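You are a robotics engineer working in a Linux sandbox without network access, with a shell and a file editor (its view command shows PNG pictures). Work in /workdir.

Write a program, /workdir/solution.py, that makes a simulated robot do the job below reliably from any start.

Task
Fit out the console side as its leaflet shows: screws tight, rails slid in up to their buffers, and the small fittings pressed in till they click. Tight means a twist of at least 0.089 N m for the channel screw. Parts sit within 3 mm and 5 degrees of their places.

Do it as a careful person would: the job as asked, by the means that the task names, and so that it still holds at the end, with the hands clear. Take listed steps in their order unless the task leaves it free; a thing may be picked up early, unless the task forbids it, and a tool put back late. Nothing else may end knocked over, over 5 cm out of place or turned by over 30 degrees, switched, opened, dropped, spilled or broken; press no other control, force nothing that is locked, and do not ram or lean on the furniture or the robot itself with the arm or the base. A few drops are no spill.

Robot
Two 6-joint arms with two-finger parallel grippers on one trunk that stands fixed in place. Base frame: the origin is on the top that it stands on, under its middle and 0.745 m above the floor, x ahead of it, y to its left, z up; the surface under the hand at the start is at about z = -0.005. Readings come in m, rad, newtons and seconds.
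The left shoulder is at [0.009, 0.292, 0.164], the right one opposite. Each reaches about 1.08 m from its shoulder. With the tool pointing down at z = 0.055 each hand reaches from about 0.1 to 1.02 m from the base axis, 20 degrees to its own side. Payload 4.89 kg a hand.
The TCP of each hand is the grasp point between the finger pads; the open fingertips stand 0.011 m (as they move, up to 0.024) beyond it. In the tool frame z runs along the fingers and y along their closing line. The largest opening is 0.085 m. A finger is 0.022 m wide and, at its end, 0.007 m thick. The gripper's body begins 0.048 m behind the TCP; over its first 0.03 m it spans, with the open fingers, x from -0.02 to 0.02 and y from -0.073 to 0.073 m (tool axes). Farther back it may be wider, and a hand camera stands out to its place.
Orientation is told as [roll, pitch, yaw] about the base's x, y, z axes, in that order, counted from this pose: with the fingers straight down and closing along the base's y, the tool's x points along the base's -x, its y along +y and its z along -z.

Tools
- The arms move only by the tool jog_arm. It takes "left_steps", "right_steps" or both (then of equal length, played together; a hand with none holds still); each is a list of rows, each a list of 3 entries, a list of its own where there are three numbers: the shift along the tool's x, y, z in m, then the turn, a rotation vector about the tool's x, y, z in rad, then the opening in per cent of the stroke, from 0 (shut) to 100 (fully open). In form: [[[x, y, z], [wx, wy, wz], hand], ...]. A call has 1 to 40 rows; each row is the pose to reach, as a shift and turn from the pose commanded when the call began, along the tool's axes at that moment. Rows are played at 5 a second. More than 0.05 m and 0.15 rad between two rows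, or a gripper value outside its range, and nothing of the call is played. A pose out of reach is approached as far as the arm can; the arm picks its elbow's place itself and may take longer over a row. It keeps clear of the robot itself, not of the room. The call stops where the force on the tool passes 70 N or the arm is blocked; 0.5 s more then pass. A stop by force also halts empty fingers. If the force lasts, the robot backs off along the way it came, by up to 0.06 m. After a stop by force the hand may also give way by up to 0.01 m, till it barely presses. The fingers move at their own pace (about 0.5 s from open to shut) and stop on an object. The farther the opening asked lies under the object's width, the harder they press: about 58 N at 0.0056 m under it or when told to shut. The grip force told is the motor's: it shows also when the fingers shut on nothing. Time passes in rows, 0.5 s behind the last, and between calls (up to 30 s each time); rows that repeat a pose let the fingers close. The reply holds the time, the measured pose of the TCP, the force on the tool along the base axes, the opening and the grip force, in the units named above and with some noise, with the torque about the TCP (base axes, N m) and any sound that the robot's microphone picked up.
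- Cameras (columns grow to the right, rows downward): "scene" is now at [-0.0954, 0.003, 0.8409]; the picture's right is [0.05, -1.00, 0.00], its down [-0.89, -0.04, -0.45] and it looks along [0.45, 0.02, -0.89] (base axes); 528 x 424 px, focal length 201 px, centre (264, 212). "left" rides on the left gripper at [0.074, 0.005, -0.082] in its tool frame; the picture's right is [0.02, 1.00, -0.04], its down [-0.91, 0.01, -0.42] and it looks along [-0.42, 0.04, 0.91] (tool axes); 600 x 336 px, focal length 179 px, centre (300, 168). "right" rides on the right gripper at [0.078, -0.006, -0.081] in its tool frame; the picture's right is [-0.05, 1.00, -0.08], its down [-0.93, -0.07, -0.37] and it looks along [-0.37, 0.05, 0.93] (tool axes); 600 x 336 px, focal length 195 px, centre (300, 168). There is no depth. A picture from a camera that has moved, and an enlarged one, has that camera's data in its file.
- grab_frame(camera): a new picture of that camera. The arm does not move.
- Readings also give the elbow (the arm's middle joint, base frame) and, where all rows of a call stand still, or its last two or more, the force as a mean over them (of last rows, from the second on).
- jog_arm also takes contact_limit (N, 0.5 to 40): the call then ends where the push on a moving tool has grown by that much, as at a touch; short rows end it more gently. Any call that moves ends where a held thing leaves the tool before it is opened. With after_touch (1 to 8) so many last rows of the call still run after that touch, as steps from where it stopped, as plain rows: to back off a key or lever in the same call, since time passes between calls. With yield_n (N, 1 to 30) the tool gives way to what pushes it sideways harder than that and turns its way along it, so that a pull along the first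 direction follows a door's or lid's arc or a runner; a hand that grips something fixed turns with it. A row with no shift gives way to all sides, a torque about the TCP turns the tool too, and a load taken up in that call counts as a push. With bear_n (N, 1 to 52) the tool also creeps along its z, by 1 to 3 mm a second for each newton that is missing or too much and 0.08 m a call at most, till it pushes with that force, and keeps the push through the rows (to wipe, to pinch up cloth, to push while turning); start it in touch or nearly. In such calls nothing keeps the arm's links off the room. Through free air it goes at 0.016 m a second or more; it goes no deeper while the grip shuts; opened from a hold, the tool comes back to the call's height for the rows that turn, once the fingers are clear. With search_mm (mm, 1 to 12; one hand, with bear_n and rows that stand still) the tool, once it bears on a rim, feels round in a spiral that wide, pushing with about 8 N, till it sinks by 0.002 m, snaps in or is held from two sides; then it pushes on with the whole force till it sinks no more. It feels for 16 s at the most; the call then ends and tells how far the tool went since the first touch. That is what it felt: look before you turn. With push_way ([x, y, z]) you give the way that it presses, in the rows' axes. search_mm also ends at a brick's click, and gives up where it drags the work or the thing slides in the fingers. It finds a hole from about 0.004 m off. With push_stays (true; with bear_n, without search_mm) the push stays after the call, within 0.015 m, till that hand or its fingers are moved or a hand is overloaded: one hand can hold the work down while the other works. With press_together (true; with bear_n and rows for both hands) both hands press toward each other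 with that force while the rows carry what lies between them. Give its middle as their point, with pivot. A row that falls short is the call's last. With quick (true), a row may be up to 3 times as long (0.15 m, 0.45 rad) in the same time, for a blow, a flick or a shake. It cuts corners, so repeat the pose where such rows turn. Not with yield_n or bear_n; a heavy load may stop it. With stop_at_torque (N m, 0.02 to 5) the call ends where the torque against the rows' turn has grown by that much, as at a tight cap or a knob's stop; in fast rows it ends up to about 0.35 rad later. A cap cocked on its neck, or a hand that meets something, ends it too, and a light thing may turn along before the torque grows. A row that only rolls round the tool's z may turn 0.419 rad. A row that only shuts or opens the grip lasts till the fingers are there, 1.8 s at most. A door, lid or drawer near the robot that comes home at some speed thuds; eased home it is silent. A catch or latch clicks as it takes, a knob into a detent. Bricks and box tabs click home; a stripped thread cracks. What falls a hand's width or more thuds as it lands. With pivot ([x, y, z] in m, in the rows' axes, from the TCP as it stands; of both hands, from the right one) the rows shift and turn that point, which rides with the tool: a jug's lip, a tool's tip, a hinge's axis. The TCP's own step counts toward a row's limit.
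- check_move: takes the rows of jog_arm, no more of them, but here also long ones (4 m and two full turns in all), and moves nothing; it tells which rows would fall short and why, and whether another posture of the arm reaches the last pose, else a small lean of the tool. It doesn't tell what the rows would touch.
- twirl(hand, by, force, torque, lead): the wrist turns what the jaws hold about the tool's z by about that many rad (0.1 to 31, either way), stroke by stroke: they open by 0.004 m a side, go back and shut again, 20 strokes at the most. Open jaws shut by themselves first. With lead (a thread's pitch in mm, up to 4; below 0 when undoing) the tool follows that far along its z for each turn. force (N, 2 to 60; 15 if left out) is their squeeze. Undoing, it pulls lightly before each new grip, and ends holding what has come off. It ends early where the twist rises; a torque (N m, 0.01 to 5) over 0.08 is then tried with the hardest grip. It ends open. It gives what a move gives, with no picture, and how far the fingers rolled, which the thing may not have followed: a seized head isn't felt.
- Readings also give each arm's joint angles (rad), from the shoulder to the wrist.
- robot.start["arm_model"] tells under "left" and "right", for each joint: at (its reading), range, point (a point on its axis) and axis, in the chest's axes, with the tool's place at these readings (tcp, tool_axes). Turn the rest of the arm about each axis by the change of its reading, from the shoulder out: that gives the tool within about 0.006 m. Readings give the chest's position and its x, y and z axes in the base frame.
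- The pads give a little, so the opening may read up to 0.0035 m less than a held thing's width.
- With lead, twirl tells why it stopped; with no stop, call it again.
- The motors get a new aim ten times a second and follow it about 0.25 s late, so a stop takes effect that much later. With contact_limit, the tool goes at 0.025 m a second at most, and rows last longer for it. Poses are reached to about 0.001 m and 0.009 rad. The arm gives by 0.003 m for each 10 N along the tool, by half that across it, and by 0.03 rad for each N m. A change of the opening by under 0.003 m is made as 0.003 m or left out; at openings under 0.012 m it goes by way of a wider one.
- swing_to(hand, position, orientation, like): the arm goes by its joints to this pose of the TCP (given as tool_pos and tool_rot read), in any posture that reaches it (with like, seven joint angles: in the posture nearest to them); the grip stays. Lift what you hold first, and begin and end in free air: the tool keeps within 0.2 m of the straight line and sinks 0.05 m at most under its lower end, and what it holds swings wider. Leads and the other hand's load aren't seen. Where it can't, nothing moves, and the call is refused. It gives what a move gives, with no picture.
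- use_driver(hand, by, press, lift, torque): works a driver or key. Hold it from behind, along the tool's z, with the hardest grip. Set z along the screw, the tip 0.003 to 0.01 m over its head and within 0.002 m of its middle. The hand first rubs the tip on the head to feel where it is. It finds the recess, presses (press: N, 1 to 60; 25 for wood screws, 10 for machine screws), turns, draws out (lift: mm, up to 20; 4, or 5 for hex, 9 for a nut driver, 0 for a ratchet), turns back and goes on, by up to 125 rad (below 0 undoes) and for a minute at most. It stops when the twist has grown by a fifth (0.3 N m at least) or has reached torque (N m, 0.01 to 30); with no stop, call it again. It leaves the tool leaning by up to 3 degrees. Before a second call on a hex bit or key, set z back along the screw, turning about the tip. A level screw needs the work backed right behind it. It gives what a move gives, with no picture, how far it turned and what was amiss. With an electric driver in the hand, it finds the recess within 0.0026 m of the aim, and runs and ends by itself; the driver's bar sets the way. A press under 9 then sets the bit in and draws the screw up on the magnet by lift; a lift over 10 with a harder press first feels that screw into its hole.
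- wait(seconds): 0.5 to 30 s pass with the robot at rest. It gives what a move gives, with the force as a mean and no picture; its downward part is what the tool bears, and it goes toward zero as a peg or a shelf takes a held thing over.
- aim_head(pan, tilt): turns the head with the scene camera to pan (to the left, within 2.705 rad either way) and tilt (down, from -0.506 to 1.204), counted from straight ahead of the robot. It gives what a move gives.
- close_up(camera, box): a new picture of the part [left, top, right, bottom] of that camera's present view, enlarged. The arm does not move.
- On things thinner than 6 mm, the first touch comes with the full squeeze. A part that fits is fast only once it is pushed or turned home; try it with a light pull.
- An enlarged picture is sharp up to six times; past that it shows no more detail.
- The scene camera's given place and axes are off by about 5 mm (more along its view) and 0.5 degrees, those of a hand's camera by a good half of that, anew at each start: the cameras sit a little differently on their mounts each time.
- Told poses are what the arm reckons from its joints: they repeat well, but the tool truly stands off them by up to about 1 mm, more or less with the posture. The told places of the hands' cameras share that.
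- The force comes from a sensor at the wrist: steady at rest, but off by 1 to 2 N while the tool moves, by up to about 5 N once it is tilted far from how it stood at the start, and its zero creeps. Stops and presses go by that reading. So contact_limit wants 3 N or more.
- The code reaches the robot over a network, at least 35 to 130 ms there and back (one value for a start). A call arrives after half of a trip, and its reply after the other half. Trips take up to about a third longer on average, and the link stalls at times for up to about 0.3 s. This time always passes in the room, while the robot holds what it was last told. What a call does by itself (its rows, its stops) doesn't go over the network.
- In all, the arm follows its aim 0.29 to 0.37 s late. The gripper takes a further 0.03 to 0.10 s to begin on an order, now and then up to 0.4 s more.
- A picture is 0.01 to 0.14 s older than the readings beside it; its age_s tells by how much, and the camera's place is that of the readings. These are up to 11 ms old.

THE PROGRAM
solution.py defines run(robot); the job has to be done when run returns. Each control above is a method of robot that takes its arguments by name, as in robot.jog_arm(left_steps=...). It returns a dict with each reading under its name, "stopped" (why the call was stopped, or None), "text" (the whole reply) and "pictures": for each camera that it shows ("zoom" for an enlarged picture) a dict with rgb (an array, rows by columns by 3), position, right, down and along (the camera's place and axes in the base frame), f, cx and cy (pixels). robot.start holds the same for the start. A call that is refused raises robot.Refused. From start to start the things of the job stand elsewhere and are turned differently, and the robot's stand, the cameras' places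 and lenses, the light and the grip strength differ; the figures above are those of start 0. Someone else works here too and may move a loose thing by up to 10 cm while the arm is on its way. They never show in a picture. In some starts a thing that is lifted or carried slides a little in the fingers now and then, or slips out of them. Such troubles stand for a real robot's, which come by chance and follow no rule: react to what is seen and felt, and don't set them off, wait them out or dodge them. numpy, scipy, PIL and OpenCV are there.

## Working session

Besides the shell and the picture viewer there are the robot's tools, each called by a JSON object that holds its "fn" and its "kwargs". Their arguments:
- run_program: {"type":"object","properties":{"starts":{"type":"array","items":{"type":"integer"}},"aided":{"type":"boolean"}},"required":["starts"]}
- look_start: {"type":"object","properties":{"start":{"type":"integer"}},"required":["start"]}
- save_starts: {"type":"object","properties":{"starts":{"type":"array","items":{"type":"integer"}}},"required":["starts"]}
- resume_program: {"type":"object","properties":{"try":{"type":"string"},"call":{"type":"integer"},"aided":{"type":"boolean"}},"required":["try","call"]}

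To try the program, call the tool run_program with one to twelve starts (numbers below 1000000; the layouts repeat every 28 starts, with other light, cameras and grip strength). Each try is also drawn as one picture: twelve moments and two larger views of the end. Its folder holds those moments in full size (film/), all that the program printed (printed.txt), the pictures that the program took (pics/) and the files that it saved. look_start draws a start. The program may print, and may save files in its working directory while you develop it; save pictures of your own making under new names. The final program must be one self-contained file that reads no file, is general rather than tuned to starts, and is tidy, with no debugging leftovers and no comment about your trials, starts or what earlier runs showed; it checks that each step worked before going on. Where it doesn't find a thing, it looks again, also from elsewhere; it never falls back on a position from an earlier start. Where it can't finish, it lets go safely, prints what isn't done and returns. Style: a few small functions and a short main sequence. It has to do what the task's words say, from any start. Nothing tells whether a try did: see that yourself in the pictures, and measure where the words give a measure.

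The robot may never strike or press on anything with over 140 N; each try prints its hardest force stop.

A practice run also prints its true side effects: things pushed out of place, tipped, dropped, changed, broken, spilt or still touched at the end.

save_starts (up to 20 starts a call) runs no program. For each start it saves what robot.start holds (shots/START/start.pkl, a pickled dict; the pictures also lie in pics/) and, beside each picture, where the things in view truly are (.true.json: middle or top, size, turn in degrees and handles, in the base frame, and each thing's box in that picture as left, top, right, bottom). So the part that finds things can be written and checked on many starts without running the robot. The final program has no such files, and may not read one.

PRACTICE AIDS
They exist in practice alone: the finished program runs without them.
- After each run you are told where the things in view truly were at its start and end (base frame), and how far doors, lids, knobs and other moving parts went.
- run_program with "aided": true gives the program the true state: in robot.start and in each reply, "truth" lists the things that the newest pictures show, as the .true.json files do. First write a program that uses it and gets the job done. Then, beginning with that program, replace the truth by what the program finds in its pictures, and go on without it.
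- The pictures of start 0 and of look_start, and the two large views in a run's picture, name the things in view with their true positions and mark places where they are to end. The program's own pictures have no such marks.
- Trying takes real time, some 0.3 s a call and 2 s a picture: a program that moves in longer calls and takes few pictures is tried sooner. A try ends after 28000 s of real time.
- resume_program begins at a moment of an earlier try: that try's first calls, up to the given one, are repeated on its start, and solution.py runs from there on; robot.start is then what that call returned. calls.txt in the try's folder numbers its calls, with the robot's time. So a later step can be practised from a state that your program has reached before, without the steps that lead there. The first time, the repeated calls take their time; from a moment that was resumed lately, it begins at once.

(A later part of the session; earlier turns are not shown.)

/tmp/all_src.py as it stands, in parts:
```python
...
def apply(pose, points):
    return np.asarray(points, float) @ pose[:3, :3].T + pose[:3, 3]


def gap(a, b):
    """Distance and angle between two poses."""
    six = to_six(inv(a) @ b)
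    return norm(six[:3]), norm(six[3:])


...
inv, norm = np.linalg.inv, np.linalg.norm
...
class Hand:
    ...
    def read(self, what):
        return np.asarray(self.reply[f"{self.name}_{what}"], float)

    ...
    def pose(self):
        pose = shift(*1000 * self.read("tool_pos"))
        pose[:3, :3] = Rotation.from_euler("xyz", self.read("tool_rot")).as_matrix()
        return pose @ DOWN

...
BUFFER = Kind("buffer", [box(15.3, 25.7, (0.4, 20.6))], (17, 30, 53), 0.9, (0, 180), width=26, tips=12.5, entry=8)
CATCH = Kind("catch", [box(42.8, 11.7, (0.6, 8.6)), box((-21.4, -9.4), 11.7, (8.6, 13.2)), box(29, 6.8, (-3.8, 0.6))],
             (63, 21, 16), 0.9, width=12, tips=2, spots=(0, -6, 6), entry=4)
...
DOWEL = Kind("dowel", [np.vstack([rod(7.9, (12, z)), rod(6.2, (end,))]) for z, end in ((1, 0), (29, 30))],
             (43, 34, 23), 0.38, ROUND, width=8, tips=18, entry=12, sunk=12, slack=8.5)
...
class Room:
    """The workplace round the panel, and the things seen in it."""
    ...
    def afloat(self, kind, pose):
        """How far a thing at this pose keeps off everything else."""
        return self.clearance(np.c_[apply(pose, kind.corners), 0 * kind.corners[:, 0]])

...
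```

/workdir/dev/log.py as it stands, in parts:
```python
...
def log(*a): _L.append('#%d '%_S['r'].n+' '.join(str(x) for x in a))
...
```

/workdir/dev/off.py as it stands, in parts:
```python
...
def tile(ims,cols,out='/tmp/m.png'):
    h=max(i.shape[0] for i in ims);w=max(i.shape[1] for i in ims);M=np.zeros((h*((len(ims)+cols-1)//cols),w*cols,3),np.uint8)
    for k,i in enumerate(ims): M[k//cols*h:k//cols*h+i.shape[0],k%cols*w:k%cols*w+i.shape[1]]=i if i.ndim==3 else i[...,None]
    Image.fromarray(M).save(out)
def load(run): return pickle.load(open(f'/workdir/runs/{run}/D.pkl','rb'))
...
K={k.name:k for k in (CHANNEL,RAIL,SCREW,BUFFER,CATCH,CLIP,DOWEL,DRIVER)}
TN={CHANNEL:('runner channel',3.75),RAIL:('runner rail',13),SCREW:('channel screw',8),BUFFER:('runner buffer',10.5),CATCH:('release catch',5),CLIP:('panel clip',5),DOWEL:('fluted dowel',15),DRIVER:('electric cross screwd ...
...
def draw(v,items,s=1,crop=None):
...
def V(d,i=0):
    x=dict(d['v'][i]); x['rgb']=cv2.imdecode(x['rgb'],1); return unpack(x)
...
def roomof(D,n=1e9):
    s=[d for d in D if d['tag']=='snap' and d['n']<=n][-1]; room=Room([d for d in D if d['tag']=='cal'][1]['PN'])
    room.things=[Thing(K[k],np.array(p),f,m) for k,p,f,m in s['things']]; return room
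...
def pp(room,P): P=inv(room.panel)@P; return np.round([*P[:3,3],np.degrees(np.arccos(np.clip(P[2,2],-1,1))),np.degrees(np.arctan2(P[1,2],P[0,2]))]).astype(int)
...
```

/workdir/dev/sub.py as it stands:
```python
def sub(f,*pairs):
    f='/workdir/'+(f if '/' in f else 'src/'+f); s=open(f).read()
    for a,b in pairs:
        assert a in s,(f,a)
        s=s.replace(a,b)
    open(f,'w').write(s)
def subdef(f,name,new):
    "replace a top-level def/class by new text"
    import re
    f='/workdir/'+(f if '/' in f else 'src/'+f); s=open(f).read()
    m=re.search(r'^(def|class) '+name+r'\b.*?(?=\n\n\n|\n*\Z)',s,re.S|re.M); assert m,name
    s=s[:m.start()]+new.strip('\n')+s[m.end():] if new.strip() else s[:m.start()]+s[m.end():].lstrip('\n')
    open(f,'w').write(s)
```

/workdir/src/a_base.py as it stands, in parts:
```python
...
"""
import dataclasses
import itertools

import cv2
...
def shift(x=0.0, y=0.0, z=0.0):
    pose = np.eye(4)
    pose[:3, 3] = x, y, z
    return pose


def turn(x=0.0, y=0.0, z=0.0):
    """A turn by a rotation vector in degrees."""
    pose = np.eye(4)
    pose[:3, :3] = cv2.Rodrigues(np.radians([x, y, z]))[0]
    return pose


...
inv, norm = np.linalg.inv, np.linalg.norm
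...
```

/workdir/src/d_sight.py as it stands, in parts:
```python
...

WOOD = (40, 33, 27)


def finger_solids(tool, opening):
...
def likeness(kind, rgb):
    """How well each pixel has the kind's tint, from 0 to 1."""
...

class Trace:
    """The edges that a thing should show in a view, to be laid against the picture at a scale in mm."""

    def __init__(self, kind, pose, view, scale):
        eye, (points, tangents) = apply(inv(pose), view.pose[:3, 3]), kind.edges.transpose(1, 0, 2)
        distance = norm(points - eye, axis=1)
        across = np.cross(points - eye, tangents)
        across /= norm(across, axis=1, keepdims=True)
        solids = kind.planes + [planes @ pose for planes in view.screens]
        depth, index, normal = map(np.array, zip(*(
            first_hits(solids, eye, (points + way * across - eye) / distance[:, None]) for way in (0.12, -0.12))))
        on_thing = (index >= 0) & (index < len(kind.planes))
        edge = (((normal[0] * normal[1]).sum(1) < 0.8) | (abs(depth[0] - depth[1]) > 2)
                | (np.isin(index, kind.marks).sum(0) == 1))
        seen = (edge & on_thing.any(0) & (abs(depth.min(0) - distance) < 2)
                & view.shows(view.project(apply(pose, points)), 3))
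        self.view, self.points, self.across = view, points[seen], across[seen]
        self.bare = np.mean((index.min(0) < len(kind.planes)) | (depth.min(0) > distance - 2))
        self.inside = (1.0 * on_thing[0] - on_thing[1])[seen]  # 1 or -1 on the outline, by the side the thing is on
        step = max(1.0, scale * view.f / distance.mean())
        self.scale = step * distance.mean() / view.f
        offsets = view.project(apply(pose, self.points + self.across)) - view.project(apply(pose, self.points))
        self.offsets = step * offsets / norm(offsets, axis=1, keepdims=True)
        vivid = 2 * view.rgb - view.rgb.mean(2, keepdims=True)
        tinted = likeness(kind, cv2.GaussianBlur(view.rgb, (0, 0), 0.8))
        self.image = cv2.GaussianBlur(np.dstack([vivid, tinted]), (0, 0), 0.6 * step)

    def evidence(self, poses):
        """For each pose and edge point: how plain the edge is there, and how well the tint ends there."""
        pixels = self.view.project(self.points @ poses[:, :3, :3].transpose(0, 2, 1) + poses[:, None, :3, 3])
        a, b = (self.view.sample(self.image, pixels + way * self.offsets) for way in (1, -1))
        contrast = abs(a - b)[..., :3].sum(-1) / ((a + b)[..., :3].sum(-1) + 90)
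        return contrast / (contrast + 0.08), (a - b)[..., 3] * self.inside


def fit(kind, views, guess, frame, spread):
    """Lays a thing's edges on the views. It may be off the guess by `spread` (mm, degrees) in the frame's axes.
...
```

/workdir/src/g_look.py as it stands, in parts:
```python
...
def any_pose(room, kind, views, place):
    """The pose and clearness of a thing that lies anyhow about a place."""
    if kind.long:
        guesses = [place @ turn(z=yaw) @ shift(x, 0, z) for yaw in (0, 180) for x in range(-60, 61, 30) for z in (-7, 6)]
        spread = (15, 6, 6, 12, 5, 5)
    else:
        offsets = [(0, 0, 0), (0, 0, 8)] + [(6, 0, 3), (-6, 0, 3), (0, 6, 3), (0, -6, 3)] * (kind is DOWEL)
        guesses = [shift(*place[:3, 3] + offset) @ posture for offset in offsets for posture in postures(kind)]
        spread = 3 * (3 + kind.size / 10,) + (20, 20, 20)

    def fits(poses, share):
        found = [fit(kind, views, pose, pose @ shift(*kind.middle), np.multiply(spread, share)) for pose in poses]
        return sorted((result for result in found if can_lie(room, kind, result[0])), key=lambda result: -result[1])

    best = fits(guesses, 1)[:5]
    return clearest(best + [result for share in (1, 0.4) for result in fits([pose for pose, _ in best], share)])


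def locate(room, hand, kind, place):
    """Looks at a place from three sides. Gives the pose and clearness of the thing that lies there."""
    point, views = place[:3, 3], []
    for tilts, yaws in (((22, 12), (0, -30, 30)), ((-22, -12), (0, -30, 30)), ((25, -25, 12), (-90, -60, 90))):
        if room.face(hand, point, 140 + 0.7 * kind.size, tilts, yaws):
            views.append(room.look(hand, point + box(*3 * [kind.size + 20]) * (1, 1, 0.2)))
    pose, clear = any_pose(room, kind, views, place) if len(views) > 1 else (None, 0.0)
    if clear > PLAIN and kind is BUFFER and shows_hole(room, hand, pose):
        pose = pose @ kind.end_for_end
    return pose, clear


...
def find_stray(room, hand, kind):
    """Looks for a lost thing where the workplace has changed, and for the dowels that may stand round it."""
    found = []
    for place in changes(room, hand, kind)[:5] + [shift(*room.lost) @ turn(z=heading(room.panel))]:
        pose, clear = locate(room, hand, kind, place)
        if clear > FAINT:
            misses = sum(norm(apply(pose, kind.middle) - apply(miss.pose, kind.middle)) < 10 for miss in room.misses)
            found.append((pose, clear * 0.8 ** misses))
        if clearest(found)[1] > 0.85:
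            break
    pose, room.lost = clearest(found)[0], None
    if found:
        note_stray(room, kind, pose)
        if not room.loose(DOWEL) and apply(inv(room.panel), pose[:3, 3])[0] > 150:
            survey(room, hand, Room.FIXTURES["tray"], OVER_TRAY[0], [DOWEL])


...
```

{"fn": "run_program", "kwargs": {"starts": [0,7,12,17], "aided": true}}

```text
start 0: the program ran to its end; ended at 2943 s after 1328 calls; force stops 0; side effects: none; picture: runs/051_start0/film.png
truly, at the start (base frame, m): runner channel middle [0.22, 0.39, 0.007], turned -83.0 degrees; runner rail middle [0.395, 0.377, 0.017], turned -75.0 degrees; runner channel middle [0.287, 0.389, 0.007], turned -85.0 degrees; runner rail middle [0.462, 0.373, 0.017], turned -77.0 degrees; runner buffer middle [0.293, -0.17, 0.021], turned -91.0 degrees; release catch middle [0.336, -0.221, 0.016], turned -91.0 degrees; panel clip middle [0.291, -0.28, 0.016], turned -1.0 degrees; runner buffer middle [0.292, -0.21, 0.021], turned -90.0 degrees; release catch middle [0.334, -0.311, 0.016], turned -91.0 degrees; panel clip middle [0.289, -0.345, 0.016], turned -1.0 degrees; channel screw middle [0.245, -0.189, 0.013], turned -91.0 degrees; channel screw middle [0.244, -0.239, 0.013], turned -91.0 degrees; channel screw middle [0.242, -0.289, 0.013], turned -91.0 degrees; channel screw middle [0.241, -0.339, 0.013], turned -91.0 degrees; fluted dowel middle [0.202, -0.163, 0.014], turned -91.0 degrees; fluted dowel middle [0.201, -0.203, 0.014], turned -91.0 degrees
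truly, at the end (base frame, m): runner channel middle [0.367, 0.068, 0.04], turned -91.0 degrees; runner rail middle [0.278, 0.081, 0.052], turned -91.0 degrees; runner channel middle [0.277, 0.071, 0.04], turned -91.0 degrees; runner rail middle [0.367, 0.077, 0.052], turned -91.0 degrees; runner buffer middle [0.275, -0.042, 0.05], turned -91.0 degrees; release catch middle [0.399, -0.233, 0.001], turned -178.0 degrees; panel clip middle [0.274, -0.081, 0.042], turned 89.0 degrees; runner buffer middle [0.364, -0.045, 0.05], turned -91.0 degrees; release catch middle [0.279, 0.131, 0.056], turned -92.0 degrees; panel clip middle [0.289, -0.345, 0.016], turned -1.0 degrees; fluted dowel middle [0.431, 0.157, 0.039], turned -141.0 degrees; console side leaflet middle [0.601, 0.111, 0.127], turned -99.0 degrees; console side middle [0.322, 0.049, 0.028], turned -91.0 degrees; cross screwdriver middle [0.5, -0.194, 0.096], turned -121.0 degrees; tool block middle [0.479, -0.229, 0.03], turned -121.0 degrees; electric cross screwdriver middle [0.456, -0.266, 0.154], turned -121.0 degrees
truly, parts that move: electric cross screwdriver shaft turns from 0 (shut) to 360 (open) degrees: 0.1 at the start, 0.1 to 0.1 on the way, 0.1 at the end; way bar (green end pushed in: it drives in; red: o slides from -5 (shut) to 5 (open) mm: 5 at the start, 5 to 5 on the way, 5 at the end
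channel 79 68 ok; rail 257 69 ok; catch 367 289 ok; catch 656 405 FAIL no catch is to be seen; clip 1071 86 ok; dowel 1167 161 ok; calls 1328 cpu 2733 real 6235

start 7: the program ran to its end; ended at 4248 s after 1758 calls; force stops 0; side effects: none; picture: runs/051_start7/film.png
truly, at the start (base frame, m): runner channel middle [0.131, 0.214, 0.007], turned -76.0 degrees; runner rail middle [0.311, 0.271, 0.016], turned -68.0 degrees; runner channel middle [0.222, 0.248, 0.007], turned -73.0 degrees; runner rail middle [0.376, 0.282, 0.016], turned -75.0 degrees; runner buffer middle [0.372, -0.319, 0.021], turned -75.0 degrees; release catch middle [0.423, -0.326, 0.015], turned -76.0 degrees; panel clip middle [0.395, -0.395, 0.015], turned 14.0 degrees; runner buffer middle [0.376, -0.352, 0.021], turned -74.0 degrees; release catch middle [0.445, -0.413, 0.015], turned -76.0 degrees; panel clip middle [0.411, -0.458, 0.015], turned 14.0 degrees; channel screw middle [0.326, -0.319, 0.012], turned -76.0 degrees; channel screw middle [0.338, -0.368, 0.012], turned -76.0 degrees; channel screw middle [0.351, -0.416, 0.012], turned -76.0 degrees; channel screw middle [0.363, -0.465, 0.012], turned -76.0 degrees; fluted dowel middle [0.278, -0.305, 0.013], turned -76.0 degrees; fluted dowel middle [0.288, -0.344, 0.013], turned -76.0 degrees
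truly, at the end (base frame, m): runner channel middle [0.376, -0.038, 0.04], turned -76.0 degrees; runner rail middle [0.286, -0.05, 0.052], turned -76.0 degrees; runner channel middle [0.288, -0.059, 0.04], turned -76.0 degrees; runner rail middle [0.374, -0.029, 0.052], turned -76.0 degrees; runner buffer middle [0.316, -0.168, 0.049], turned -76.0 degrees; release catch middle [0.273, -0.002, 0.056], turned -75.0 degrees; panel clip middle [0.325, -0.207, 0.041], turned -76.0 degrees; runner buffer middle [0.403, -0.147, 0.049], turned -76.0 degrees; release catch middle [0.4, -0.103, 0.057], turned -71.0 degrees; panel clip middle [0.411, -0.458, 0.015], turned 14.0 degrees; channel screw middle [0.326, -0.319, 0.012], turned -76.0 degrees; channel screw middle [0.338, -0.368, 0.012], turned -76.0 degrees; fluted dowel middle [0.332, -0.233, 0.022], turned -73.0 degrees; fluted dowel middle [0.414, 0.064, 0.039], turned -75.0 degrees; fluted dowel middle [0.467, -0.149, 0.039], turned -65.0 degrees; cross screwdriver middle [0.539, -0.299, 0.095], turned -71.0 degrees
channel 79 65 ok; rail 241 70 ok; catch 353 62 ok; catch 415 293 FAIL the catch cannot be gripped; clip 718 133 ok; dowel 861 80 ok; dowel 941 77 ok; dowel 1018 740 ok; calls 1758 cpu 3968 real 8315

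start 12: the program ran to its end; ended at 3001 s after 1211 calls; force stops 0; side effects: none; picture: runs/051_start12/film.png
truly, at the start (base frame, m): runner channel middle [0.061, 0.21, 0.004], turned -83.0 degrees; runner rail middle [0.224, 0.241, 0.013], turned -79.0 degrees; runner channel middle [0.14, 0.232, 0.004], turned -84.0 degrees; runner rail middle [0.294, 0.264, 0.013], turned -79.0 degrees; runner buffer middle [0.286, -0.294, 0.018], turned -71.0 degrees; release catch middle [0.326, -0.349, 0.012], turned -77.0 degrees; panel clip middle [0.297, -0.417, 0.012], turned 13.0 degrees; runner buffer middle [0.277, -0.335, 0.018], turned -88.0 degrees; release catch middle [0.346, -0.436, 0.012], turned -77.0 degrees; panel clip middle [0.311, -0.48, 0.012], turned 13.0 degrees; channel screw middle [0.23, -0.34, 0.009], turned -77.0 degrees; channel screw middle [0.241, -0.389, 0.009], turned -77.0 degrees; fluted dowel middle [0.2, -0.403, 0.01], turned -77.0 degrees; fluted dowel middle [0.209, -0.442, 0.01], turned -77.0 degrees; fluted dowel middle [0.218, -0.481, 0.01], turned -77.0 degrees; fluted dowel middle [0.227, -0.52, 0.01], turned -77.0 degrees
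truly, at the end (base frame, m): runner channel middle [0.285, -0.06, 0.037], turned -77.0 degrees; runner rail middle [0.283, -0.051, 0.049], turned -77.0 degrees; runner channel middle [0.197, -0.08, 0.037], turned -77.0 degrees; runner rail middle [0.195, -0.071, 0.049], turned -77.0 degrees; runner buffer middle [0.223, -0.19, 0.046], turned -77.0 degrees; release catch middle [0.273, -0.15, 0.039], turned -65.0 degrees; panel clip middle [0.231, -0.228, 0.038], turned -77.0 degrees; runner buffer middle [0.31, -0.17, 0.046], turned -77.0 degrees; release catch middle [0.183, -0.022, 0.053], turned -77.0 degrees; panel clip middle [0.311, -0.48, 0.012], turned 13.0 degrees; channel screw middle [0.228, -0.339, 0.009], turned -82.0 degrees; channel screw middle [0.241, -0.389, 0.009], turned -77.0 degrees; fluted dowel middle [0.325, 0.041, 0.035], turned -75.0 degrees; fluted dowel middle [0.35, -0.066, 0.036], turned 144.0 degrees; console side middle [0.246, -0.09, 0.024], turned -77.0 degrees; console side leaflet middle [0.489, 0.087, 0.124], turned -74.0 degrees
truly, parts that move: way bar (green end pushed in: it drives in; red: o slides from -5 (shut) to 5 (open) mm: 5 at the start, 5 to 5 on the way, 5 at the end; electric cross screwdriver shaft turns from 0 (shut) to 360 (open) degrees: 0.1 at the start, 0.1 to 0.1 on the way, 0.1 at the end
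channel 79 67 ok; rail 254 88 ok; catch 389 83 ok; catch 472 298 FAIL the catch cannot be gripped; clip 780 148 ok; dowel 938 67 ok; dowel 1005 206 ok; calls 1211 cpu 4090 real 7742

start 17: the program ran to its end; ended at 3049 s after 1276 calls; force stops 0; side effects: none; picture: runs/051_start17/film.png
truly, at the start (base frame, m): runner channel middle [0.196, 0.392, 0.003], turned -87.0 degrees; runner rail middle [0.341, 0.396, 0.012], turned -88.0 degrees; runner channel middle [0.275, 0.398, 0.003], turned -90.0 degrees; runner rail middle [0.422, 0.396, 0.012], turned -80.0 degrees; runner buffer middle [0.305, -0.142, 0.017], turned -87.0 degrees; release catch middle [0.324, -0.204, 0.011], turned -89.0 degrees; panel clip middle [0.281, -0.264, 0.011], turned 1.0 degrees; runner buffer middle [0.283, -0.188, 0.017], turned -131.0 degrees; release catch middle [0.325, -0.294, 0.011], turned -89.0 degrees; panel clip middle [0.282, -0.329, 0.011], turned 1.0 degrees; channel screw middle [0.231, -0.175, 0.008], turned -89.0 degrees; channel screw middle [0.232, -0.225, 0.008], turned -89.0 degrees; channel screw middle [0.233, -0.275, 0.008], turned -89.0 degrees; fluted dowel middle [0.188, -0.151, 0.009], turned -89.0 degrees; fluted dowel middle [0.188, -0.191, 0.009], turned -89.0 degrees; fluted dowel middle [0.189, -0.231, 0.009], turned -89.0 degrees
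truly, at the end (base frame, m): 
truly, parts that move: way bar (green end pushed in: it drives in; red: o slides from -5 (shut) to 5 (open) mm: 5 at the start, 5 to 5 on the way, 5 at the end; electric cross screwdriver shaft turns from 0 (shut) to 360 (open) degrees: 0.1 at the start, 0.1 to 0.1 on the way, 0.1 at the end
channel 79 84 ok; rail 263 84 ok; catch 385 412 FAIL the catch does not go into its; clip 807 123 ok; dowel 940 336 ok; calls 1276 cpu 2550 real 6412
```

```bash
cd /workdir; f(){ echo == $1; grep -E "PLAN|DROP|LOCATE|!!|CHANGES" runs/$1/log.txt | awk -v a=$2 -v b=$3 '{n=substr($1,2)+0} n>=a && n<=b' | cut -c1-135; }; f 051_start0 380 730; f 051_start7 425 530;  f 051_start12 480 580; f 051_start17 395 480
```

```text
== 051_start0
#383 DROP catch [246 16 75 180 180]
#383 !! TROUBLE dropped
#396 CHANGES [276 82 -37 80] [269 20 -21 -0] [336 256 -37 34] [526 204 -37 36]
#405 LOCATE catch 0.14 [274 61 -24 31 -135] true[-16.8 0.3 -25.1 1.5]t90
#412 LOCATE catch 0.00 [316 215 -20 21 60] true[-117.8 -29.2 -67.0 -147.2]t90
#419 PLAN catch at [360 20 -26 0 0] tool [360 20 -0 0 -180] c14 w12 goal [-80 -45 14 0 -0] tool [-80 -45 40 0 180]
#419 !! TROUBLE the left arm has no free way
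#625 !! no plan catch
#625 !! TROUBLE the catch cannot be gripped
#635 PLAN catch at [359 20 -26 0 1] tool [359 20 -0 0 1] c1 w12 goal [-80 -45 14 0 -0] tool [-80 -45 40 0 -0]
#684 CHANGES [276 82 -37 79] [350 18 -21 4] [265 20 -21 2] [360 20 -21 -0]
#693 LOCATE catch 0.03 [347 -7 -19 62 168] true[79.6 45.8 61.6 -146.9]t90
#699 LOCATE catch 0.10 [280 59 -12 154 -82] true[-32.1 3.4 5.6 39.0]t90
#705 LOCATE catch 0.02 [358 11 -19 28 -106] true[-57.9 -82.4 -41.7 4.3]t90
#712 LOCATE catch 0.00 [309 222 -22 52 14] true[-22.9 -128.1 -61.0 -91.0]t90
#712 !! TROUBLE no catch is to be seen
#714 !! TROUBLE the left arm has no free way
#726 CHANGES [276 82 -37 80] [334 259 -37 34] [349 18 -21 4] [266 19 -21 4]
== 051_start7
#431 DROP catch [14 39 75 170 -0]
#431 !! TROUBLE dropped
#444 CHANGES [45 54 19 -6] [-87 -47 19 3] [-174 -37 -36 108] [-175 -72 -37 40]
#453 LOCATE catch 0.70 [49 48 20 89 95] true[-0.0 -0.2 0.0 0.2]t90
#462 LOCATE catch 0.34 [-89 -45 36 92 178] true[-17.1 0.9 -13.2 -0.8]t0
#471 LOCATE catch 0.00 [-176 -40 -18 10 -132] true[-1.4 -99.4 21.3 -89.6]t0
#480 LOCATE catch 0.00 [-171 -73 -37 90 166] true[49.0 -56.3 -85.7 -58.1]t0
#494 LOCATE catch 0.00 [-23 41 -0 10 -128] true[-18.2 72.1 6.0 97.7]t90
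#494 !! no plan catch
#494 !! TROUBLE the catch cannot be gripped
#505 CHANGES [45 54 19 -6] [265 18 -21 -0] [349 17 -21 5] [-87 -47 19 3]
#514 LOCATE catch 0.69 [49 48 20 89 95] true[0.0 -0.3 0.1 0.2]t90
#520 LOCATE catch 0.01 [260 36 -29 8 78] true[8.4 212.7 40.0 -84.4]t90
== 051_start12
#483 CHANGES [64 12 5 3] [-85 -46 12 -1] [266 18 -21 2] [349 16 -21 5]
#492 LOCATE catch 0.63 [65 9 6 91 102] true[0.4 -0.1 -0.2 -1.9]t90
#501 LOCATE catch 0.29 [-89 -44 36 92 -179] true[-16.6 0.4 -13.5 -6.4]t0
#511 LOCATE catch 0.01 [273 35 -24 87 -75] true[-206.3 31.9 -37.3 -2.4]t90
#517 LOCATE catch 0.02 [343 -7 -26 7 61] true[-65.4 273.0 11.6 -60.8]t90
#523 LOCATE catch 0.01 [354 19 -23 12 -69] true[1.6 -290.4 2.9 101.6]t90
#532 LOCATE catch 0.29 [-95 -31 12 8 102] true[-14.2 -15.6 0.8 -87.1]t0
#532 !! no plan catch
#532 !! TROUBLE the catch cannot be gripped
#543 CHANGES [64 12 5 2] [266 18 -21 1] [-86 -46 12 -1] [350 16 -21 6]
#552 LOCATE catch 0.64 [65 9 6 91 102] true[0.4 0.1 -0.4 -0.8]t90
#561 LOCATE catch 0.01 [273 34 -24 82 -76] true[-207.3 33.8 -30.1 -1.3]t90
#570 LOCATE catch 0.28 [-89 -45 37 88 179] true[-16.2 0.7 -13.8 -2.6]t0
#576 LOCATE catch 0.02 [338 2 -4 28 -129] true[14.0 259.2 81.9 -72.7]t90
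== 051_start17
#402 DROP catch [36 -23 75 180 -180]
#402 !! TROUBLE dropped
#415 CHANGES [75 6 12 160] [269 20 -21 0] [364 264 -30 94] [264 20 -21 5]
#424 LOCATE catch 0.48 [75 7 1 5 -64] true[-0.5 -0.8 1.6 0.2]t171
#430 LOCATE catch 0.03 [259 37 -29 5 54] true[-18.7 -99.2 6.5 -90.2]t0
#440 LOCATE catch 0.08 [275 20 -22 90 -91] true[-83.8 -6.6 -5.7 -124.6]t0
#449 LOCATE catch 0.00 [-3 -26 10 173 82] true[77.1 -30.2 2.1 -0.7]t171
#451 PLAN catch at [75 7 1 5 -64] tool [85 0 30 14 -37] c49 w12 goal [-80 -45 14 0 -0] tool [-70 -45 44 10 -0]
```

```bash
cd /workdir && cat > /tmp/a.py <<'E'
exec(open('dev/off.py').read())
import cProfile,pstats
ims=[]
for run,n in (('051_start0',405),('051_start17',424),('051_start12',492)):
    D=load(run); d=[d for d in D if d['tag']=='any' and d['n']==n][0]; room=roomof(D,n); vs=[V(d,i) for i in range(len(d['v']))]
    ims+=[draw(v,[(CATCH,d['P'])],s=.7) for v in vs]
tile(ims,3)
pr=cProfile.Profile(); pr.enable(); any_pose(room,CATCH,vs,d['point']); pr.disable(); pstats.Stats(pr).sort_stats('tottime').print_stats(8)
E
python3 /tmp/a.py | grep -v "^$" | cut -c1-130 | head -24; env | grep -i thread; python3 -c "import cv2;print(cv2.getNumThreads())"
```

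```text
         8451220 function calls (8451218 primitive calls) in 88.888 seconds
   Ordered by: internal time
   List reduced from 194 to 8 due to restriction <8>
   ncalls  tottime  percall  cumtime  percall filename:lineno(function)
   608868   40.028    0.000   40.028    0.000 {method 'reduce' of 'numpy.ufunc' objects}
     7020   14.972    0.002   14.972    0.002 {GaussianBlur}
     3510    7.338    0.002   31.522    0.009 /tmp/all_src.py:511(likeness)
     7020    3.727    0.001    7.950    0.001 /tmp/all_src.py:521(first_hits)
    87750    3.529    0.000    3.529    0.000 {remap}
     3510    2.793    0.001   69.845    0.020 /tmp/all_src.py:537(__init__)
    54756    2.482    0.000    4.388    0.000 /tmp/all_src.py:93(project)
2
```

View /tmp/m.png

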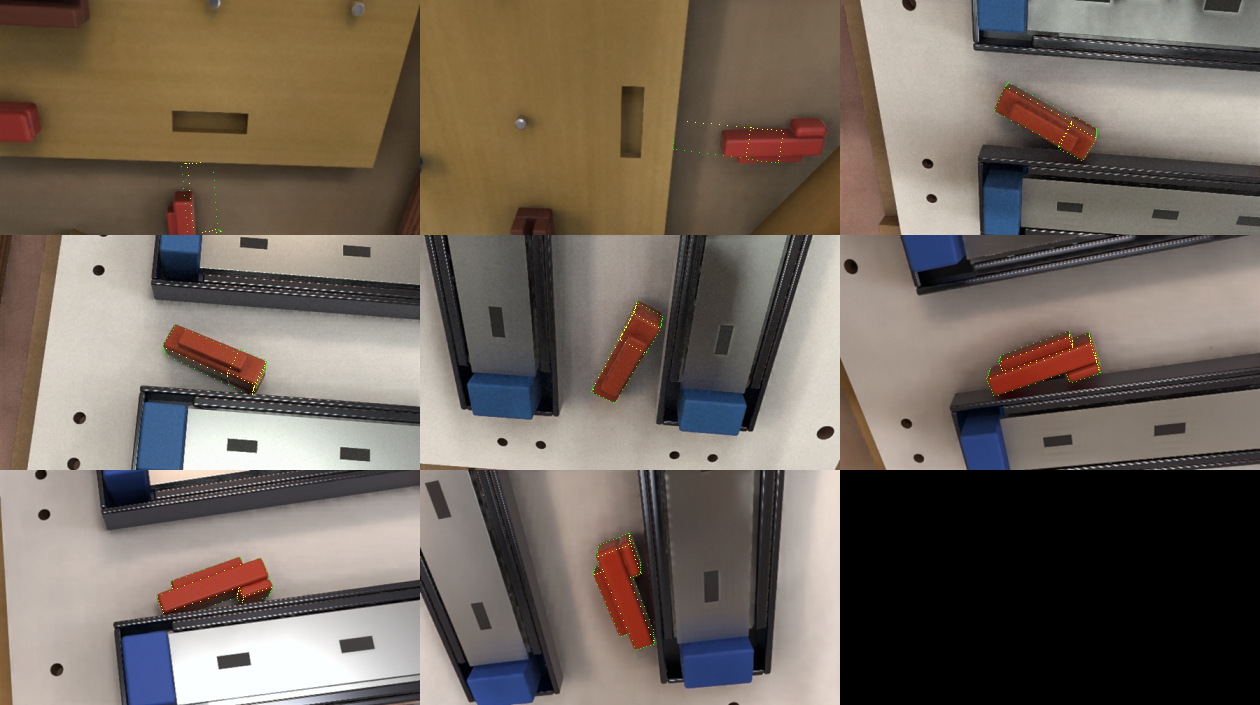

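```bash
cd /workdir && cat > /tmp/e.py <<'E'
exec(open('dev/sub.py').read())
sub('a_base.py',("import dataclasses\n","import dataclasses\nimport functools\n"))
sub('d_sight.py',
('''class Trace:''','''@functools.lru_cache(maxsize=40)
def layers(view, kind, blur):
    """A view's colours, made vivid, and their likeness to the kind's."""
    vivid = 2 * view.rgb - view.rgb.mean(2, keepdims=True)
    return cv2.GaussianBlur(np.dstack([vivid, likeness(kind, cv2.GaussianBlur(view.rgb, (0, 0), 0.8))]), (0, 0), blur)


class Trace:'''),
('''        vivid = 2 * view.rgb - view.rgb.mean(2, keepdims=True)
        tinted = likeness(kind, cv2.GaussianBlur(view.rgb, (0, 0), 0.8))
        self.image = cv2.GaussianBlur(np.dstack([vivid, tinted]), (0, 0), 0.6 * step)
''','''        self.image = layers(view, kind, 0.6 * step)
'''),
("step = max(1.0, scale * view.f / distance.mean())","step = 2 ** max(0, round(5 * np.log2(scale * view.f / distance.mean())) / 5)"),
("contrast = abs(a - b)[..., :3].sum(-1) / ((a + b)[..., :3].sum(-1) + 90)","contrast = abs(a - b) @ COLOURS / ((a + b) @ COLOURS + 90)"),
("WOOD = (40, 33, 27)\n","WOOD = (40, 33, 27)\nCOLOURS = np.float32([1, 1, 1, 0])  # sums the colours among the layers\n"))
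E
python3 /tmp/e.py; cat > /tmp/a.py <<'E'
exec(open('dev/off.py').read())
import cProfile,pstats
D=load('051_start17'); d=[d for d in D if d['tag']=='any' and d['n']==424][0]; room=roomof(D,424); vs=[V(d,i) for i in range(len(d['v']))]
M=shift(*CATCH.middle); ims=[]
for T in (turn(),turn(x=180),turn(y=180)):
    g=d['P']@M@T@inv(M)
    for s in (1,1,.4): g,q=fit(CATCH,vs,g,g@M,np.multiply((4,4,4,10,10,10),s))
    print(q,pp(room,g),room.afloat(CATCH,g)); ims+=[draw(v,[(CATCH,g)],s=1.5,crop=(300,240)) for v in vs]
tile(ims,3)
pr=cProfile.Profile(); pr.enable(); P,q=any_pose(room,CATCH,vs,d['point']); pr.disable(); print(q,pp(room,P)); pstats.Stats(pr).sort_stats('cumtime').print_stats(14)
E
python3 /tmp/a.py | grep -v "^$" | cut -c1-110 | head -24
```

```text
0.4640681768833387 [ 75   7   1   5 -76] -3.5934248844046444
0.422714107361197 [ 76   5  12 170 140] 0.25240091082778093
0.43756411759414937 [ 76   5  12 170 145] -4.190526242345424
0.5338134231985723 [ 75   6   1   4 -75]
         8012873 function calls (8012871 primitive calls) in 25.814 seconds
   Ordered by: cumulative time
   List reduced from 196 to 14 due to restriction <14>
   ncalls  tottime  percall  cumtime  percall filename:lineno(function)
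        1    0.001    0.001   25.814   25.814 /tmp/all_src.py:951(any_pose)
        3    0.004    0.001   25.797    8.599 /tmp/all_src.py:961(fits)
      234    0.267    0.001   25.778    0.110 /tmp/all_src.py:576(fit)
    14274    0.183    0.000   14.399    0.001 /tmp/all_src.py:589(best_of)
    43524    2.693    0.000   12.013    0.000 /tmp/all_src.py:568(evidence)
     4680    0.018    0.000   10.185    0.002 /tmp/all_src.py:597(<genexpr>)
     3510    0.354    0.000   10.166    0.003 /tmp/all_src.py:546(__init__)
    10530    0.063    0.000    8.269    0.001 /tmp/all_src.py:552(<genexpr>)
     7020    3.759    0.001    8.206    0.001 /tmp/all_src.py:523(first_hits)
    54756    2.942    0.000    5.090    0.000 /tmp/all_src.py:94(project)
   507912    4.494    0.000    4.494    0.000 {method 'reduce' of 'numpy.ufunc' objects}
   130572    0.451    0.000    4.380    0.000 /tmp/all_src.py:571(<genexpr>)
    87750    0.257    0.000    3.933    0.000 /tmp/all_src.py:104(sample)
    87750    3.617    0.000    3.617    0.000 {remap}
```

View /tmp/m.png

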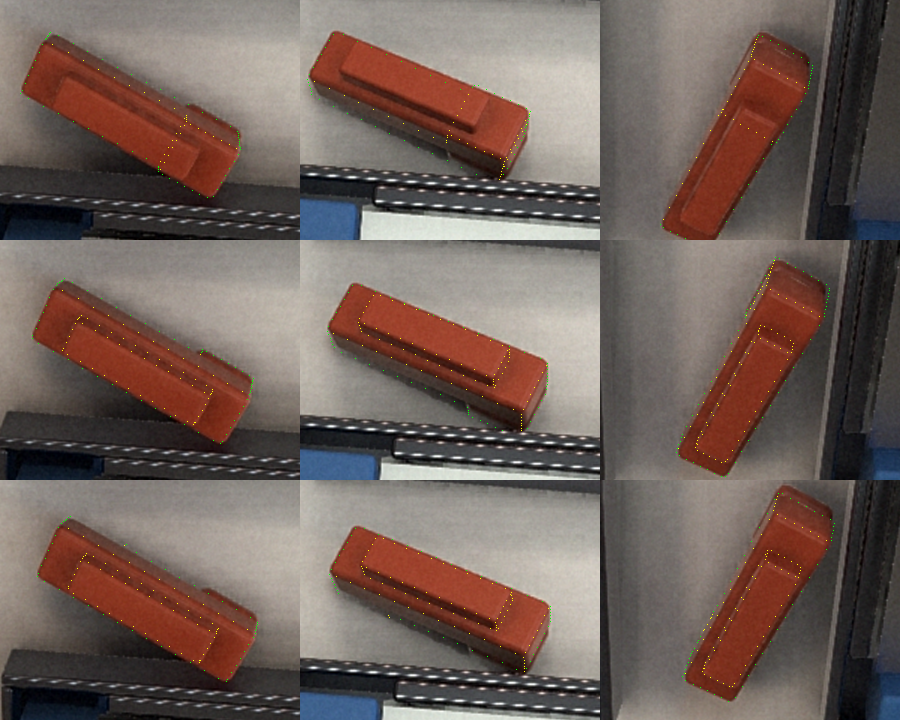

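```bash
cd /workdir && cat > /tmp/e.py <<'E'
exec(open('dev/sub.py').read())
subdef('g_look.py','can_lie','''def weight(room, kind, views, pose, clear):
    """How much speaks for a thing at this pose: nothing if it is one of those known, or sunk in anything but a hole."""
    if any(norm(apply(pose - thing.pose, kind.middle)) < 0.7 * kind.width for thing in room.things if thing.kind is kind):
        return 0.0
    sunk = -Room(room.panel).afloat(kind, pose) - kind.sunk * (abs(pose[2, 2]) > 0.95)
    sunk *= all(gap(pose, socket)[0] > 4 for socket in room.sockets)
    return clear * np.interp(sunk, (1.5, 6), (1, 0)) * sum(len(Trace(kind, pose, view, 0.35).points) for view in views)
''')
s=open('src/g_look.py').read(); a=s.index('    def fits(poses, share):'); b=s.index('\n\ndef locate')
s=s[:a]+'''    found = []
    for share in (1, 1, 0.4):
        for guess in guesses:
            result = fit(kind, views, guess, guess @ shift(*kind.middle), np.multiply(spread, share))
            found.append((weight(room, kind, views, *result), *result))
        found.sort(key=lambda result: -result[0])
        guesses = [result[1] for result in found[:6]]
    return found[0][1:] if found[0][0] > 0 else (None, 0.0)
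'''+s[b:]
open('src/g_look.py','w').write(s.replace("(20, 20, 20)\n\n    found","(20, 20, 20)\n    found"))
E
python3 /tmp/e.py; cat > dev/anyb.py <<'E'
exec(open('/workdir/dev/off.py').read())
import multiprocessing as mp
cv2.setNumThreads(1)
def one(run):
    D=load(run); out=[]; seen=[]
    for d in D:
        if d['tag']!='any': continue
        k=K[d['what']]; place=d['point'] if np.ndim(d['point'])==2 else shift(*d['point'])
        T=[t for t in d['T'] if t['name']==TN[k][0] and norm(1000*np.array(t['centre'])-place[:3,3])<(80 if k.long else 18)]
        if not T or k.long and np.ndim(d['point'])==1 or any(norm(1000*(np.array(T[0]['centre'])-c))<3 for c in seen): continue
        t=T[0]; seen.append(t['centre']); room=roomof(D,d['n']); c=1000*np.array(t['centre'])
        if any(x.kind is k and norm(x.pose[:2,3]-c[:2])<6 for x in room.things): continue
        if t['tilt']<3: room.sockets=[shift(*c-(0,0,TN[k][1]))]
        P,q=any_pose(room,k,[V(d,i) for i in range(len(d['v']))],place)
        if P is None: out.append('%s#%d NONE'%(k.name[:3],d['n'])); continue
        e=norm(apply(P,(0,0,TN[k][1]))-c); a=pp(room,P)[3]; da=min(abs(a-t['tilt']),abs(180-a-t['tilt']) if k in(DOWEL,BUFFER) else 99)
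        out.append('%s %.1f'%(k.name[:3],q)+('' if e<2.5 and da<8 else ' BAD#%d(e%.0f t%d/%d)'%(d['n'],e,a,t['tilt'])))
    return run+': '+', '.join(out)
with mp.Pool(2) as p:
    for r in p.imap(one,sys.argv[1:]): print(r,flush=True)
E
time python3 dev/anyb.py 051_start17 051_start12 051_start7 051_start0 049_start6 049_start11
```

```text
051_start17: cha 1.1, rai 1.3, cat 0.5, cat 0.5, cat 0.5, cat 0.5, cat 0.5, cli 0.5
051_start12: cha 1.3, cat 0.6, cli 0.6, cli 0.8, dow 1.8, dow 1.6, dow 1.6, dow 0.8
051_start7: cha 1.6, rai 1.4, cat 0.9, cat 0.7, cli 0.8, cli 0.9, dow 1.0 BAD#899(e15 t93/90)
051_start0: cha 1.1, rai 1.2, cli 0.7, dow 2.0, dow 2.1, dow 2.1, dow 0.7
049_start6: scr 1.3, scr 2.1, scr 1.5, scr 1.7, buf 1.0
049_start11: scr 2.1, scr 1.9, scr 1.4, buf 1.1, buf 1.1, cli 0.6
real	6m11.217s
user	11m25.582s
sys	0m3.104s
```

```bash
cd /workdir; cat > dev/ev.sh <<'E'
#!/bin/bash
echo == $1; grep -E "PLAN|DROP|LOCATE|!!|CHANGES" /workdir/runs/$1/log.txt | grep -v -E "LOCATE [a-z]* 0\.[012]" | awk -v a=$2 -v b=$3 '{n=substr($1,2)+0} n>=a && n<=b' | sed 's/ tool / /g; s/\.[0-9]\([] ]\)/\1/g' | cut -c1-125
E
chmod +x dev/ev.sh; dev/ev.sh 051_start7 1030 1330; dev/ev.sh 051_start17 950 1280
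```

```text
== 051_start7
#1034 DROP dowel [276 -36 75 170 0]
#1034 !! TROUBLE dropped
#1047 CHANGES [286 -26 -21 152] [374 -115 -23 0] [379 139 -37 57] [297 -113 -15 1]
#1053 LOCATE dowel 0.68 [297 -40 -22 89 114] true[-16 55 -88]t91
#1060 LOCATE dowel 0.98 [375 -119 -39 14 94] true[194 116 30]t90
#1062 PLAN dowel at [375 -119 -39 14 94] [370 -108 2 19 125] c10 w8 goal [110 107 -12 0 -15] [106 108 31 10 165]
#1065 !! not taken dowel w17 True
#1067 PLAN dowel at [364 -117 -39 14 94] [359 -106 2 19 125] c10 w8 goal [110 107 -12 0 -15] [106 108 31 10 165]
#1072 !! not taken dowel w17 True
#1074 PLAN dowel at [359 -116 -39 14 94] [354 -105 2 19 125] c10 w8 goal [110 107 -12 0 -15] [106 108 31 10 165]
#1079 !! not taken dowel w17 False
#1089 CHANGES [286 -26 -21 158] [374 -115 -23 0] [296 -114 -15 1] [461 191 -30 25]
#1095 LOCATE dowel 0.69 [298 -40 -22 90 114] true[-7 57 -88]t91
#1102 LOCATE dowel 1.10 [375 -112 -11 166 -92] true[-140 -178 -25]t90
#1104 PLAN dowel at [374 -119 -40 14 88] [371 -110 1 15 129] c12 w8 goal [110 107 -12 0 15] [106 106 31 10 -165]
#1107 !! not taken dowel w18 True
#1109 PLAN dowel at [366 -122 -40 14 88] [362 -112 1 15 129] c12 w8 goal [110 107 -12 0 15] [106 106 31 10 -165]
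#1114 !! not taken dowel w18 True
#1116 PLAN dowel at [363 -123 -40 14 88] [359 -113 1 15 129] c12 w8 goal [110 107 -12 0 15] [106 106 31 10 -165]
#1121 !! not taken dowel w18 False
#1131 CHANGES [286 -26 -21 156] [374 -115 -23 0] [297 -114 -15 1] [-38 142 -37 164]
#1137 LOCATE dowel 0.67 [298 -40 -23 90 114] true[2 58 -88]t91
#1144 LOCATE dowel 1.01 [375 -118 -39 13 95] true[165 154 29]t90
#1146 PLAN dowel at [375 -118 -39 13 95] [370 -108 2 18 127] c10 w8 goal [110 107 -12 0 -15] [106 108 31 10 165]
#1149 !! not taken dowel w17 True
#1151 PLAN dowel at [364 -117 -39 13 95] [359 -107 2 18 127] c10 w8 goal [110 107 -12 0 -15] [106 108 31 10 165]
#1156 !! not taken dowel w17 True
#1158 PLAN dowel at [359 -116 -39 13 95] [354 -106 2 18 127] c10 w8 goal [110 107 -12 0 -15] [106 108 31 10 165]
#1163 !! not taken dowel w17 False
#1173 CHANGES [286 -26 -21 150] [374 -115 -23 0] [296 -114 -15 1] [-37 143 -37 159]
#1179 LOCATE dowel 0.66 [298 -40 -22 90 114] true[2 58 -88]t91
#1186 LOCATE dowel 1.08 [375 -112 -8 167 -87] true[-226 -6 -25]t90
#1188 PLAN dowel at [375 -118 -37 13 93] [370 -108 4 18 125] c10 w8 goal [110 107 -12 0 -15] [106 108 31 10 165]
#1191 !! not taken dowel w17 True
#1193 PLAN dowel at [363 -116 -37 13 93] [358 -106 4 18 125] c10 w8 goal [110 107 -12 0 -15] [106 108 31 10 165]
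#1198 !! not taken dowel w17 True
#1200 PLAN dowel at [357 -115 -37 13 93] [352 -105 4 18 125] c10 w8 goal [110 107 -12 0 -15] [106 108 31 10 165]
#1205 !! not taken dowel w17 False
#1206 !! TROUBLE the dowel cannot be gripped
#1217 CHANGES [286 -26 -21 154] [374 -115 -23 0] [297 -114 -22 1] [369 139 -23 40]
#1223 LOCATE dowel 0.65 [298 -40 -22 90 114] true[6 57 -88]t91
#1230 LOCATE dowel 0.93 [375 -112 -12 169 -96] true[-225 28 -20]t90
#1232 PLAN dowel at [374 -118 -41 11 84] [371 -110 1 13 134] c11 w8 goal [110 107 -12 0 15] [106 106 31 10 -165]
#1235 !! not taken dowel w17 True
#1237 PLAN dowel at [365 -121 -41 11 84] [362 -114 1 13 134] c11 w8 goal [110 107 -12 0 15] [106 106 31 10 -165]
#1242 !! not taken dowel w17 True
#1244 PLAN dowel at [362 -121 -41 11 84] [359 -114 1 13 134] c11 w8 goal [110 107 -12 0 15] [106 106 31 10 -165]
#1249 !! not taken dowel w17 False
#1259 CHANGES [286 -26 -21 154] [374 -115 -23 0] [297 -114 -15 1] [474 216 -23 37]
#1265 LOCATE dowel 0.66 [298 -40 -22 89 114] true[3 57 -88]t91
#1272 LOCATE dowel 1.04 [374 -112 -9 167 -88] true[-208 -89 -26]t90
#1274 PLAN dowel at [375 -118 -38 13 92] [370 -108 3 18 125] c10 w8 goal [110 107 -12 0 -15] [106 108 31 10 165]
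#1277 !! not taken dowel w18 True
#1279 PLAN dowel at [363 -116 -38 13 92] [359 -106 3 18 125] c10 w8 goal [110 107 -12 0 -15] [106 108 31 10 165]
#1284 !! not taken dowel w18 True
#1286 PLAN dowel at [358 -115 -38 13 92] [353 -105 3 18 125] c10 w8 goal [110 107 -12 0 -15] [106 108 31 10 165]
#1291 !! not taken dowel w18 False
#1301 CHANGES [286 -26 -21 149] [374 -115 -23 0] [296 -114 -15 1] [339 191 -23 57]
#1307 LOCATE dowel 0.71 [298 -40 -22 90 114] true[4 57 -88]t91
#1314 LOCATE dowel 1.02 [374 -112 -11 166 -87] true[-183 -132 -30]t90
#1316 PLAN dowel at [375 -119 -40 14 93] [370 -110 1 15 133] c12 w8 goal [110 107 -12 0 15] [106 106 31 10 -165]
#1319 !! not taken dowel w17 True
#1321 PLAN dowel at [367 -122 -40 14 93] [362 -113 1 15 133] c12 w8 goal [110 107 -12 0 15] [106 106 31 10 -165]
#1326 !! not taken dowel w17 True
#1328 PLAN dowel at [363 -124 -40 14 93] [359 -114 1 15 133] c12 w8 goal [110 107 -12 0 15] [106 106 31 10 -165]
== 051_start17
#956 DROP dowel [134 -59 75 180 -165]
#956 !! TROUBLE dropped
#969 CHANGES [184 -80 -37 88] [215 -114 -23 15] [-86 185 -23 172] [169 -19 -13 95]
#978 LOCATE dowel 0.51 [188 -70 -37 90 -96] 
#987 LOCATE dowel 0.74 [218 -113 -24 109 -146] 
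#999 LOCATE dowel 1.11 [154 -27 1 90 90] 
#1004 PLAN dowel at [154 -27 0 90 90] [162 -12 17 0 0] c237 w30 goal [-44 103 4 90 -135] [-61 98 21 0 135]
#1013 !! not taken dowel w38 False
#1023 CHANGES [185 -79 -37 92] [215 -114 -23 15] [213 -107 -21 33] [-161 245 -30 93]
#1032 LOCATE dowel 0.54 [188 -70 -38 90 -95] 
#1041 LOCATE dowel 0.72 [209 -138 -34 72 75] 
#1050 LOCATE dowel 0.62 [217 -114 -27 28 173] 
#1065 LOCATE dowel 1.37 [155 1 1 90 -90] 
#1072 PLAN dowel at [155 1 -0 90 -90] [161 -14 19 30 0] c256 w30 goal [-44 103 4 90 -135] [-61 98 21 15 135]
#1077 !! not taken dowel w37 True
#1083 PLAN dowel at [154 -3 -0 90 -90] [162 -18 17 0 -180] c250 w30 goal [-44 103 4 90 -135] [-60 97 22 45 135]
#1088 !! not taken dowel w37 True
#1094 PLAN dowel at [155 -8 -0 90 -89] [163 -22 17 0 1] c237 w30 goal [-44 103 4 90 -135] [-60 97 22 45 135]
#1099 !! not taken dowel w37 False
#1109 CHANGES [185 -79 -37 87] [215 -114 -23 15] [328 240 -30 30] [20 182 -23 98]
#1118 LOCATE dowel 0.57 [185 -100 -37 90 84] 
#1127 LOCATE dowel 0.71 [218 -112 -25 110 -143] 
#1136 LOCATE dowel 0.84 [30 199 -38 89 -175] 
#1145 LOCATE dowel 1.18 [154 28 0 90 -90] 
#1150 PLAN dowel at [154 28 -0 90 -90] [162 13 17 0 0] c237 w30 goal [-44 103 4 90 -135] [-60 97 22 45 135]
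#1159 !! not taken dowel w38 False
#1169 CHANGES [184 -81 -37 91] [215 -114 -23 15] [62 125 19 159] [169 -16 -11 90]
#1178 LOCATE dowel 0.55 [185 -100 -37 89 84] 
#1187 LOCATE dowel 0.63 [219 -115 -25 123 163] 
#1196 LOCATE dowel 1.28 [93 125 1 90 -180] 
#1201 PLAN dowel at [63 124 0 90 0] [78 132 18 0 90] c243 w30 goal [-44 103 4 90 -135] [-60 97 22 45 135]
#1204 !! not taken dowel w38 True
#1210 PLAN dowel at [69 124 0 90 -0] [84 132 18 0 90] c243 w30 goal [-44 103 4 90 -135] [-60 97 22 45 135]
#1219 !! not taken dowel w38 False
#1229 CHANGES [184 -80 -37 89] [26 223 -16 85] [-100 176 -30 82] [164 264 -23 56]
#1238 LOCATE dowel 0.56 [188 -70 -37 89 -95] 
#1244 LOCATE dowel 0.88 [-84 190 -37 91 -176] 
#1246 PLAN dowel at [255 -113 -38 0 15] [255 -113 4 0 15] c0 w8 goal [-110 107 -12 0 15] [-110 107 30 0 15]
```

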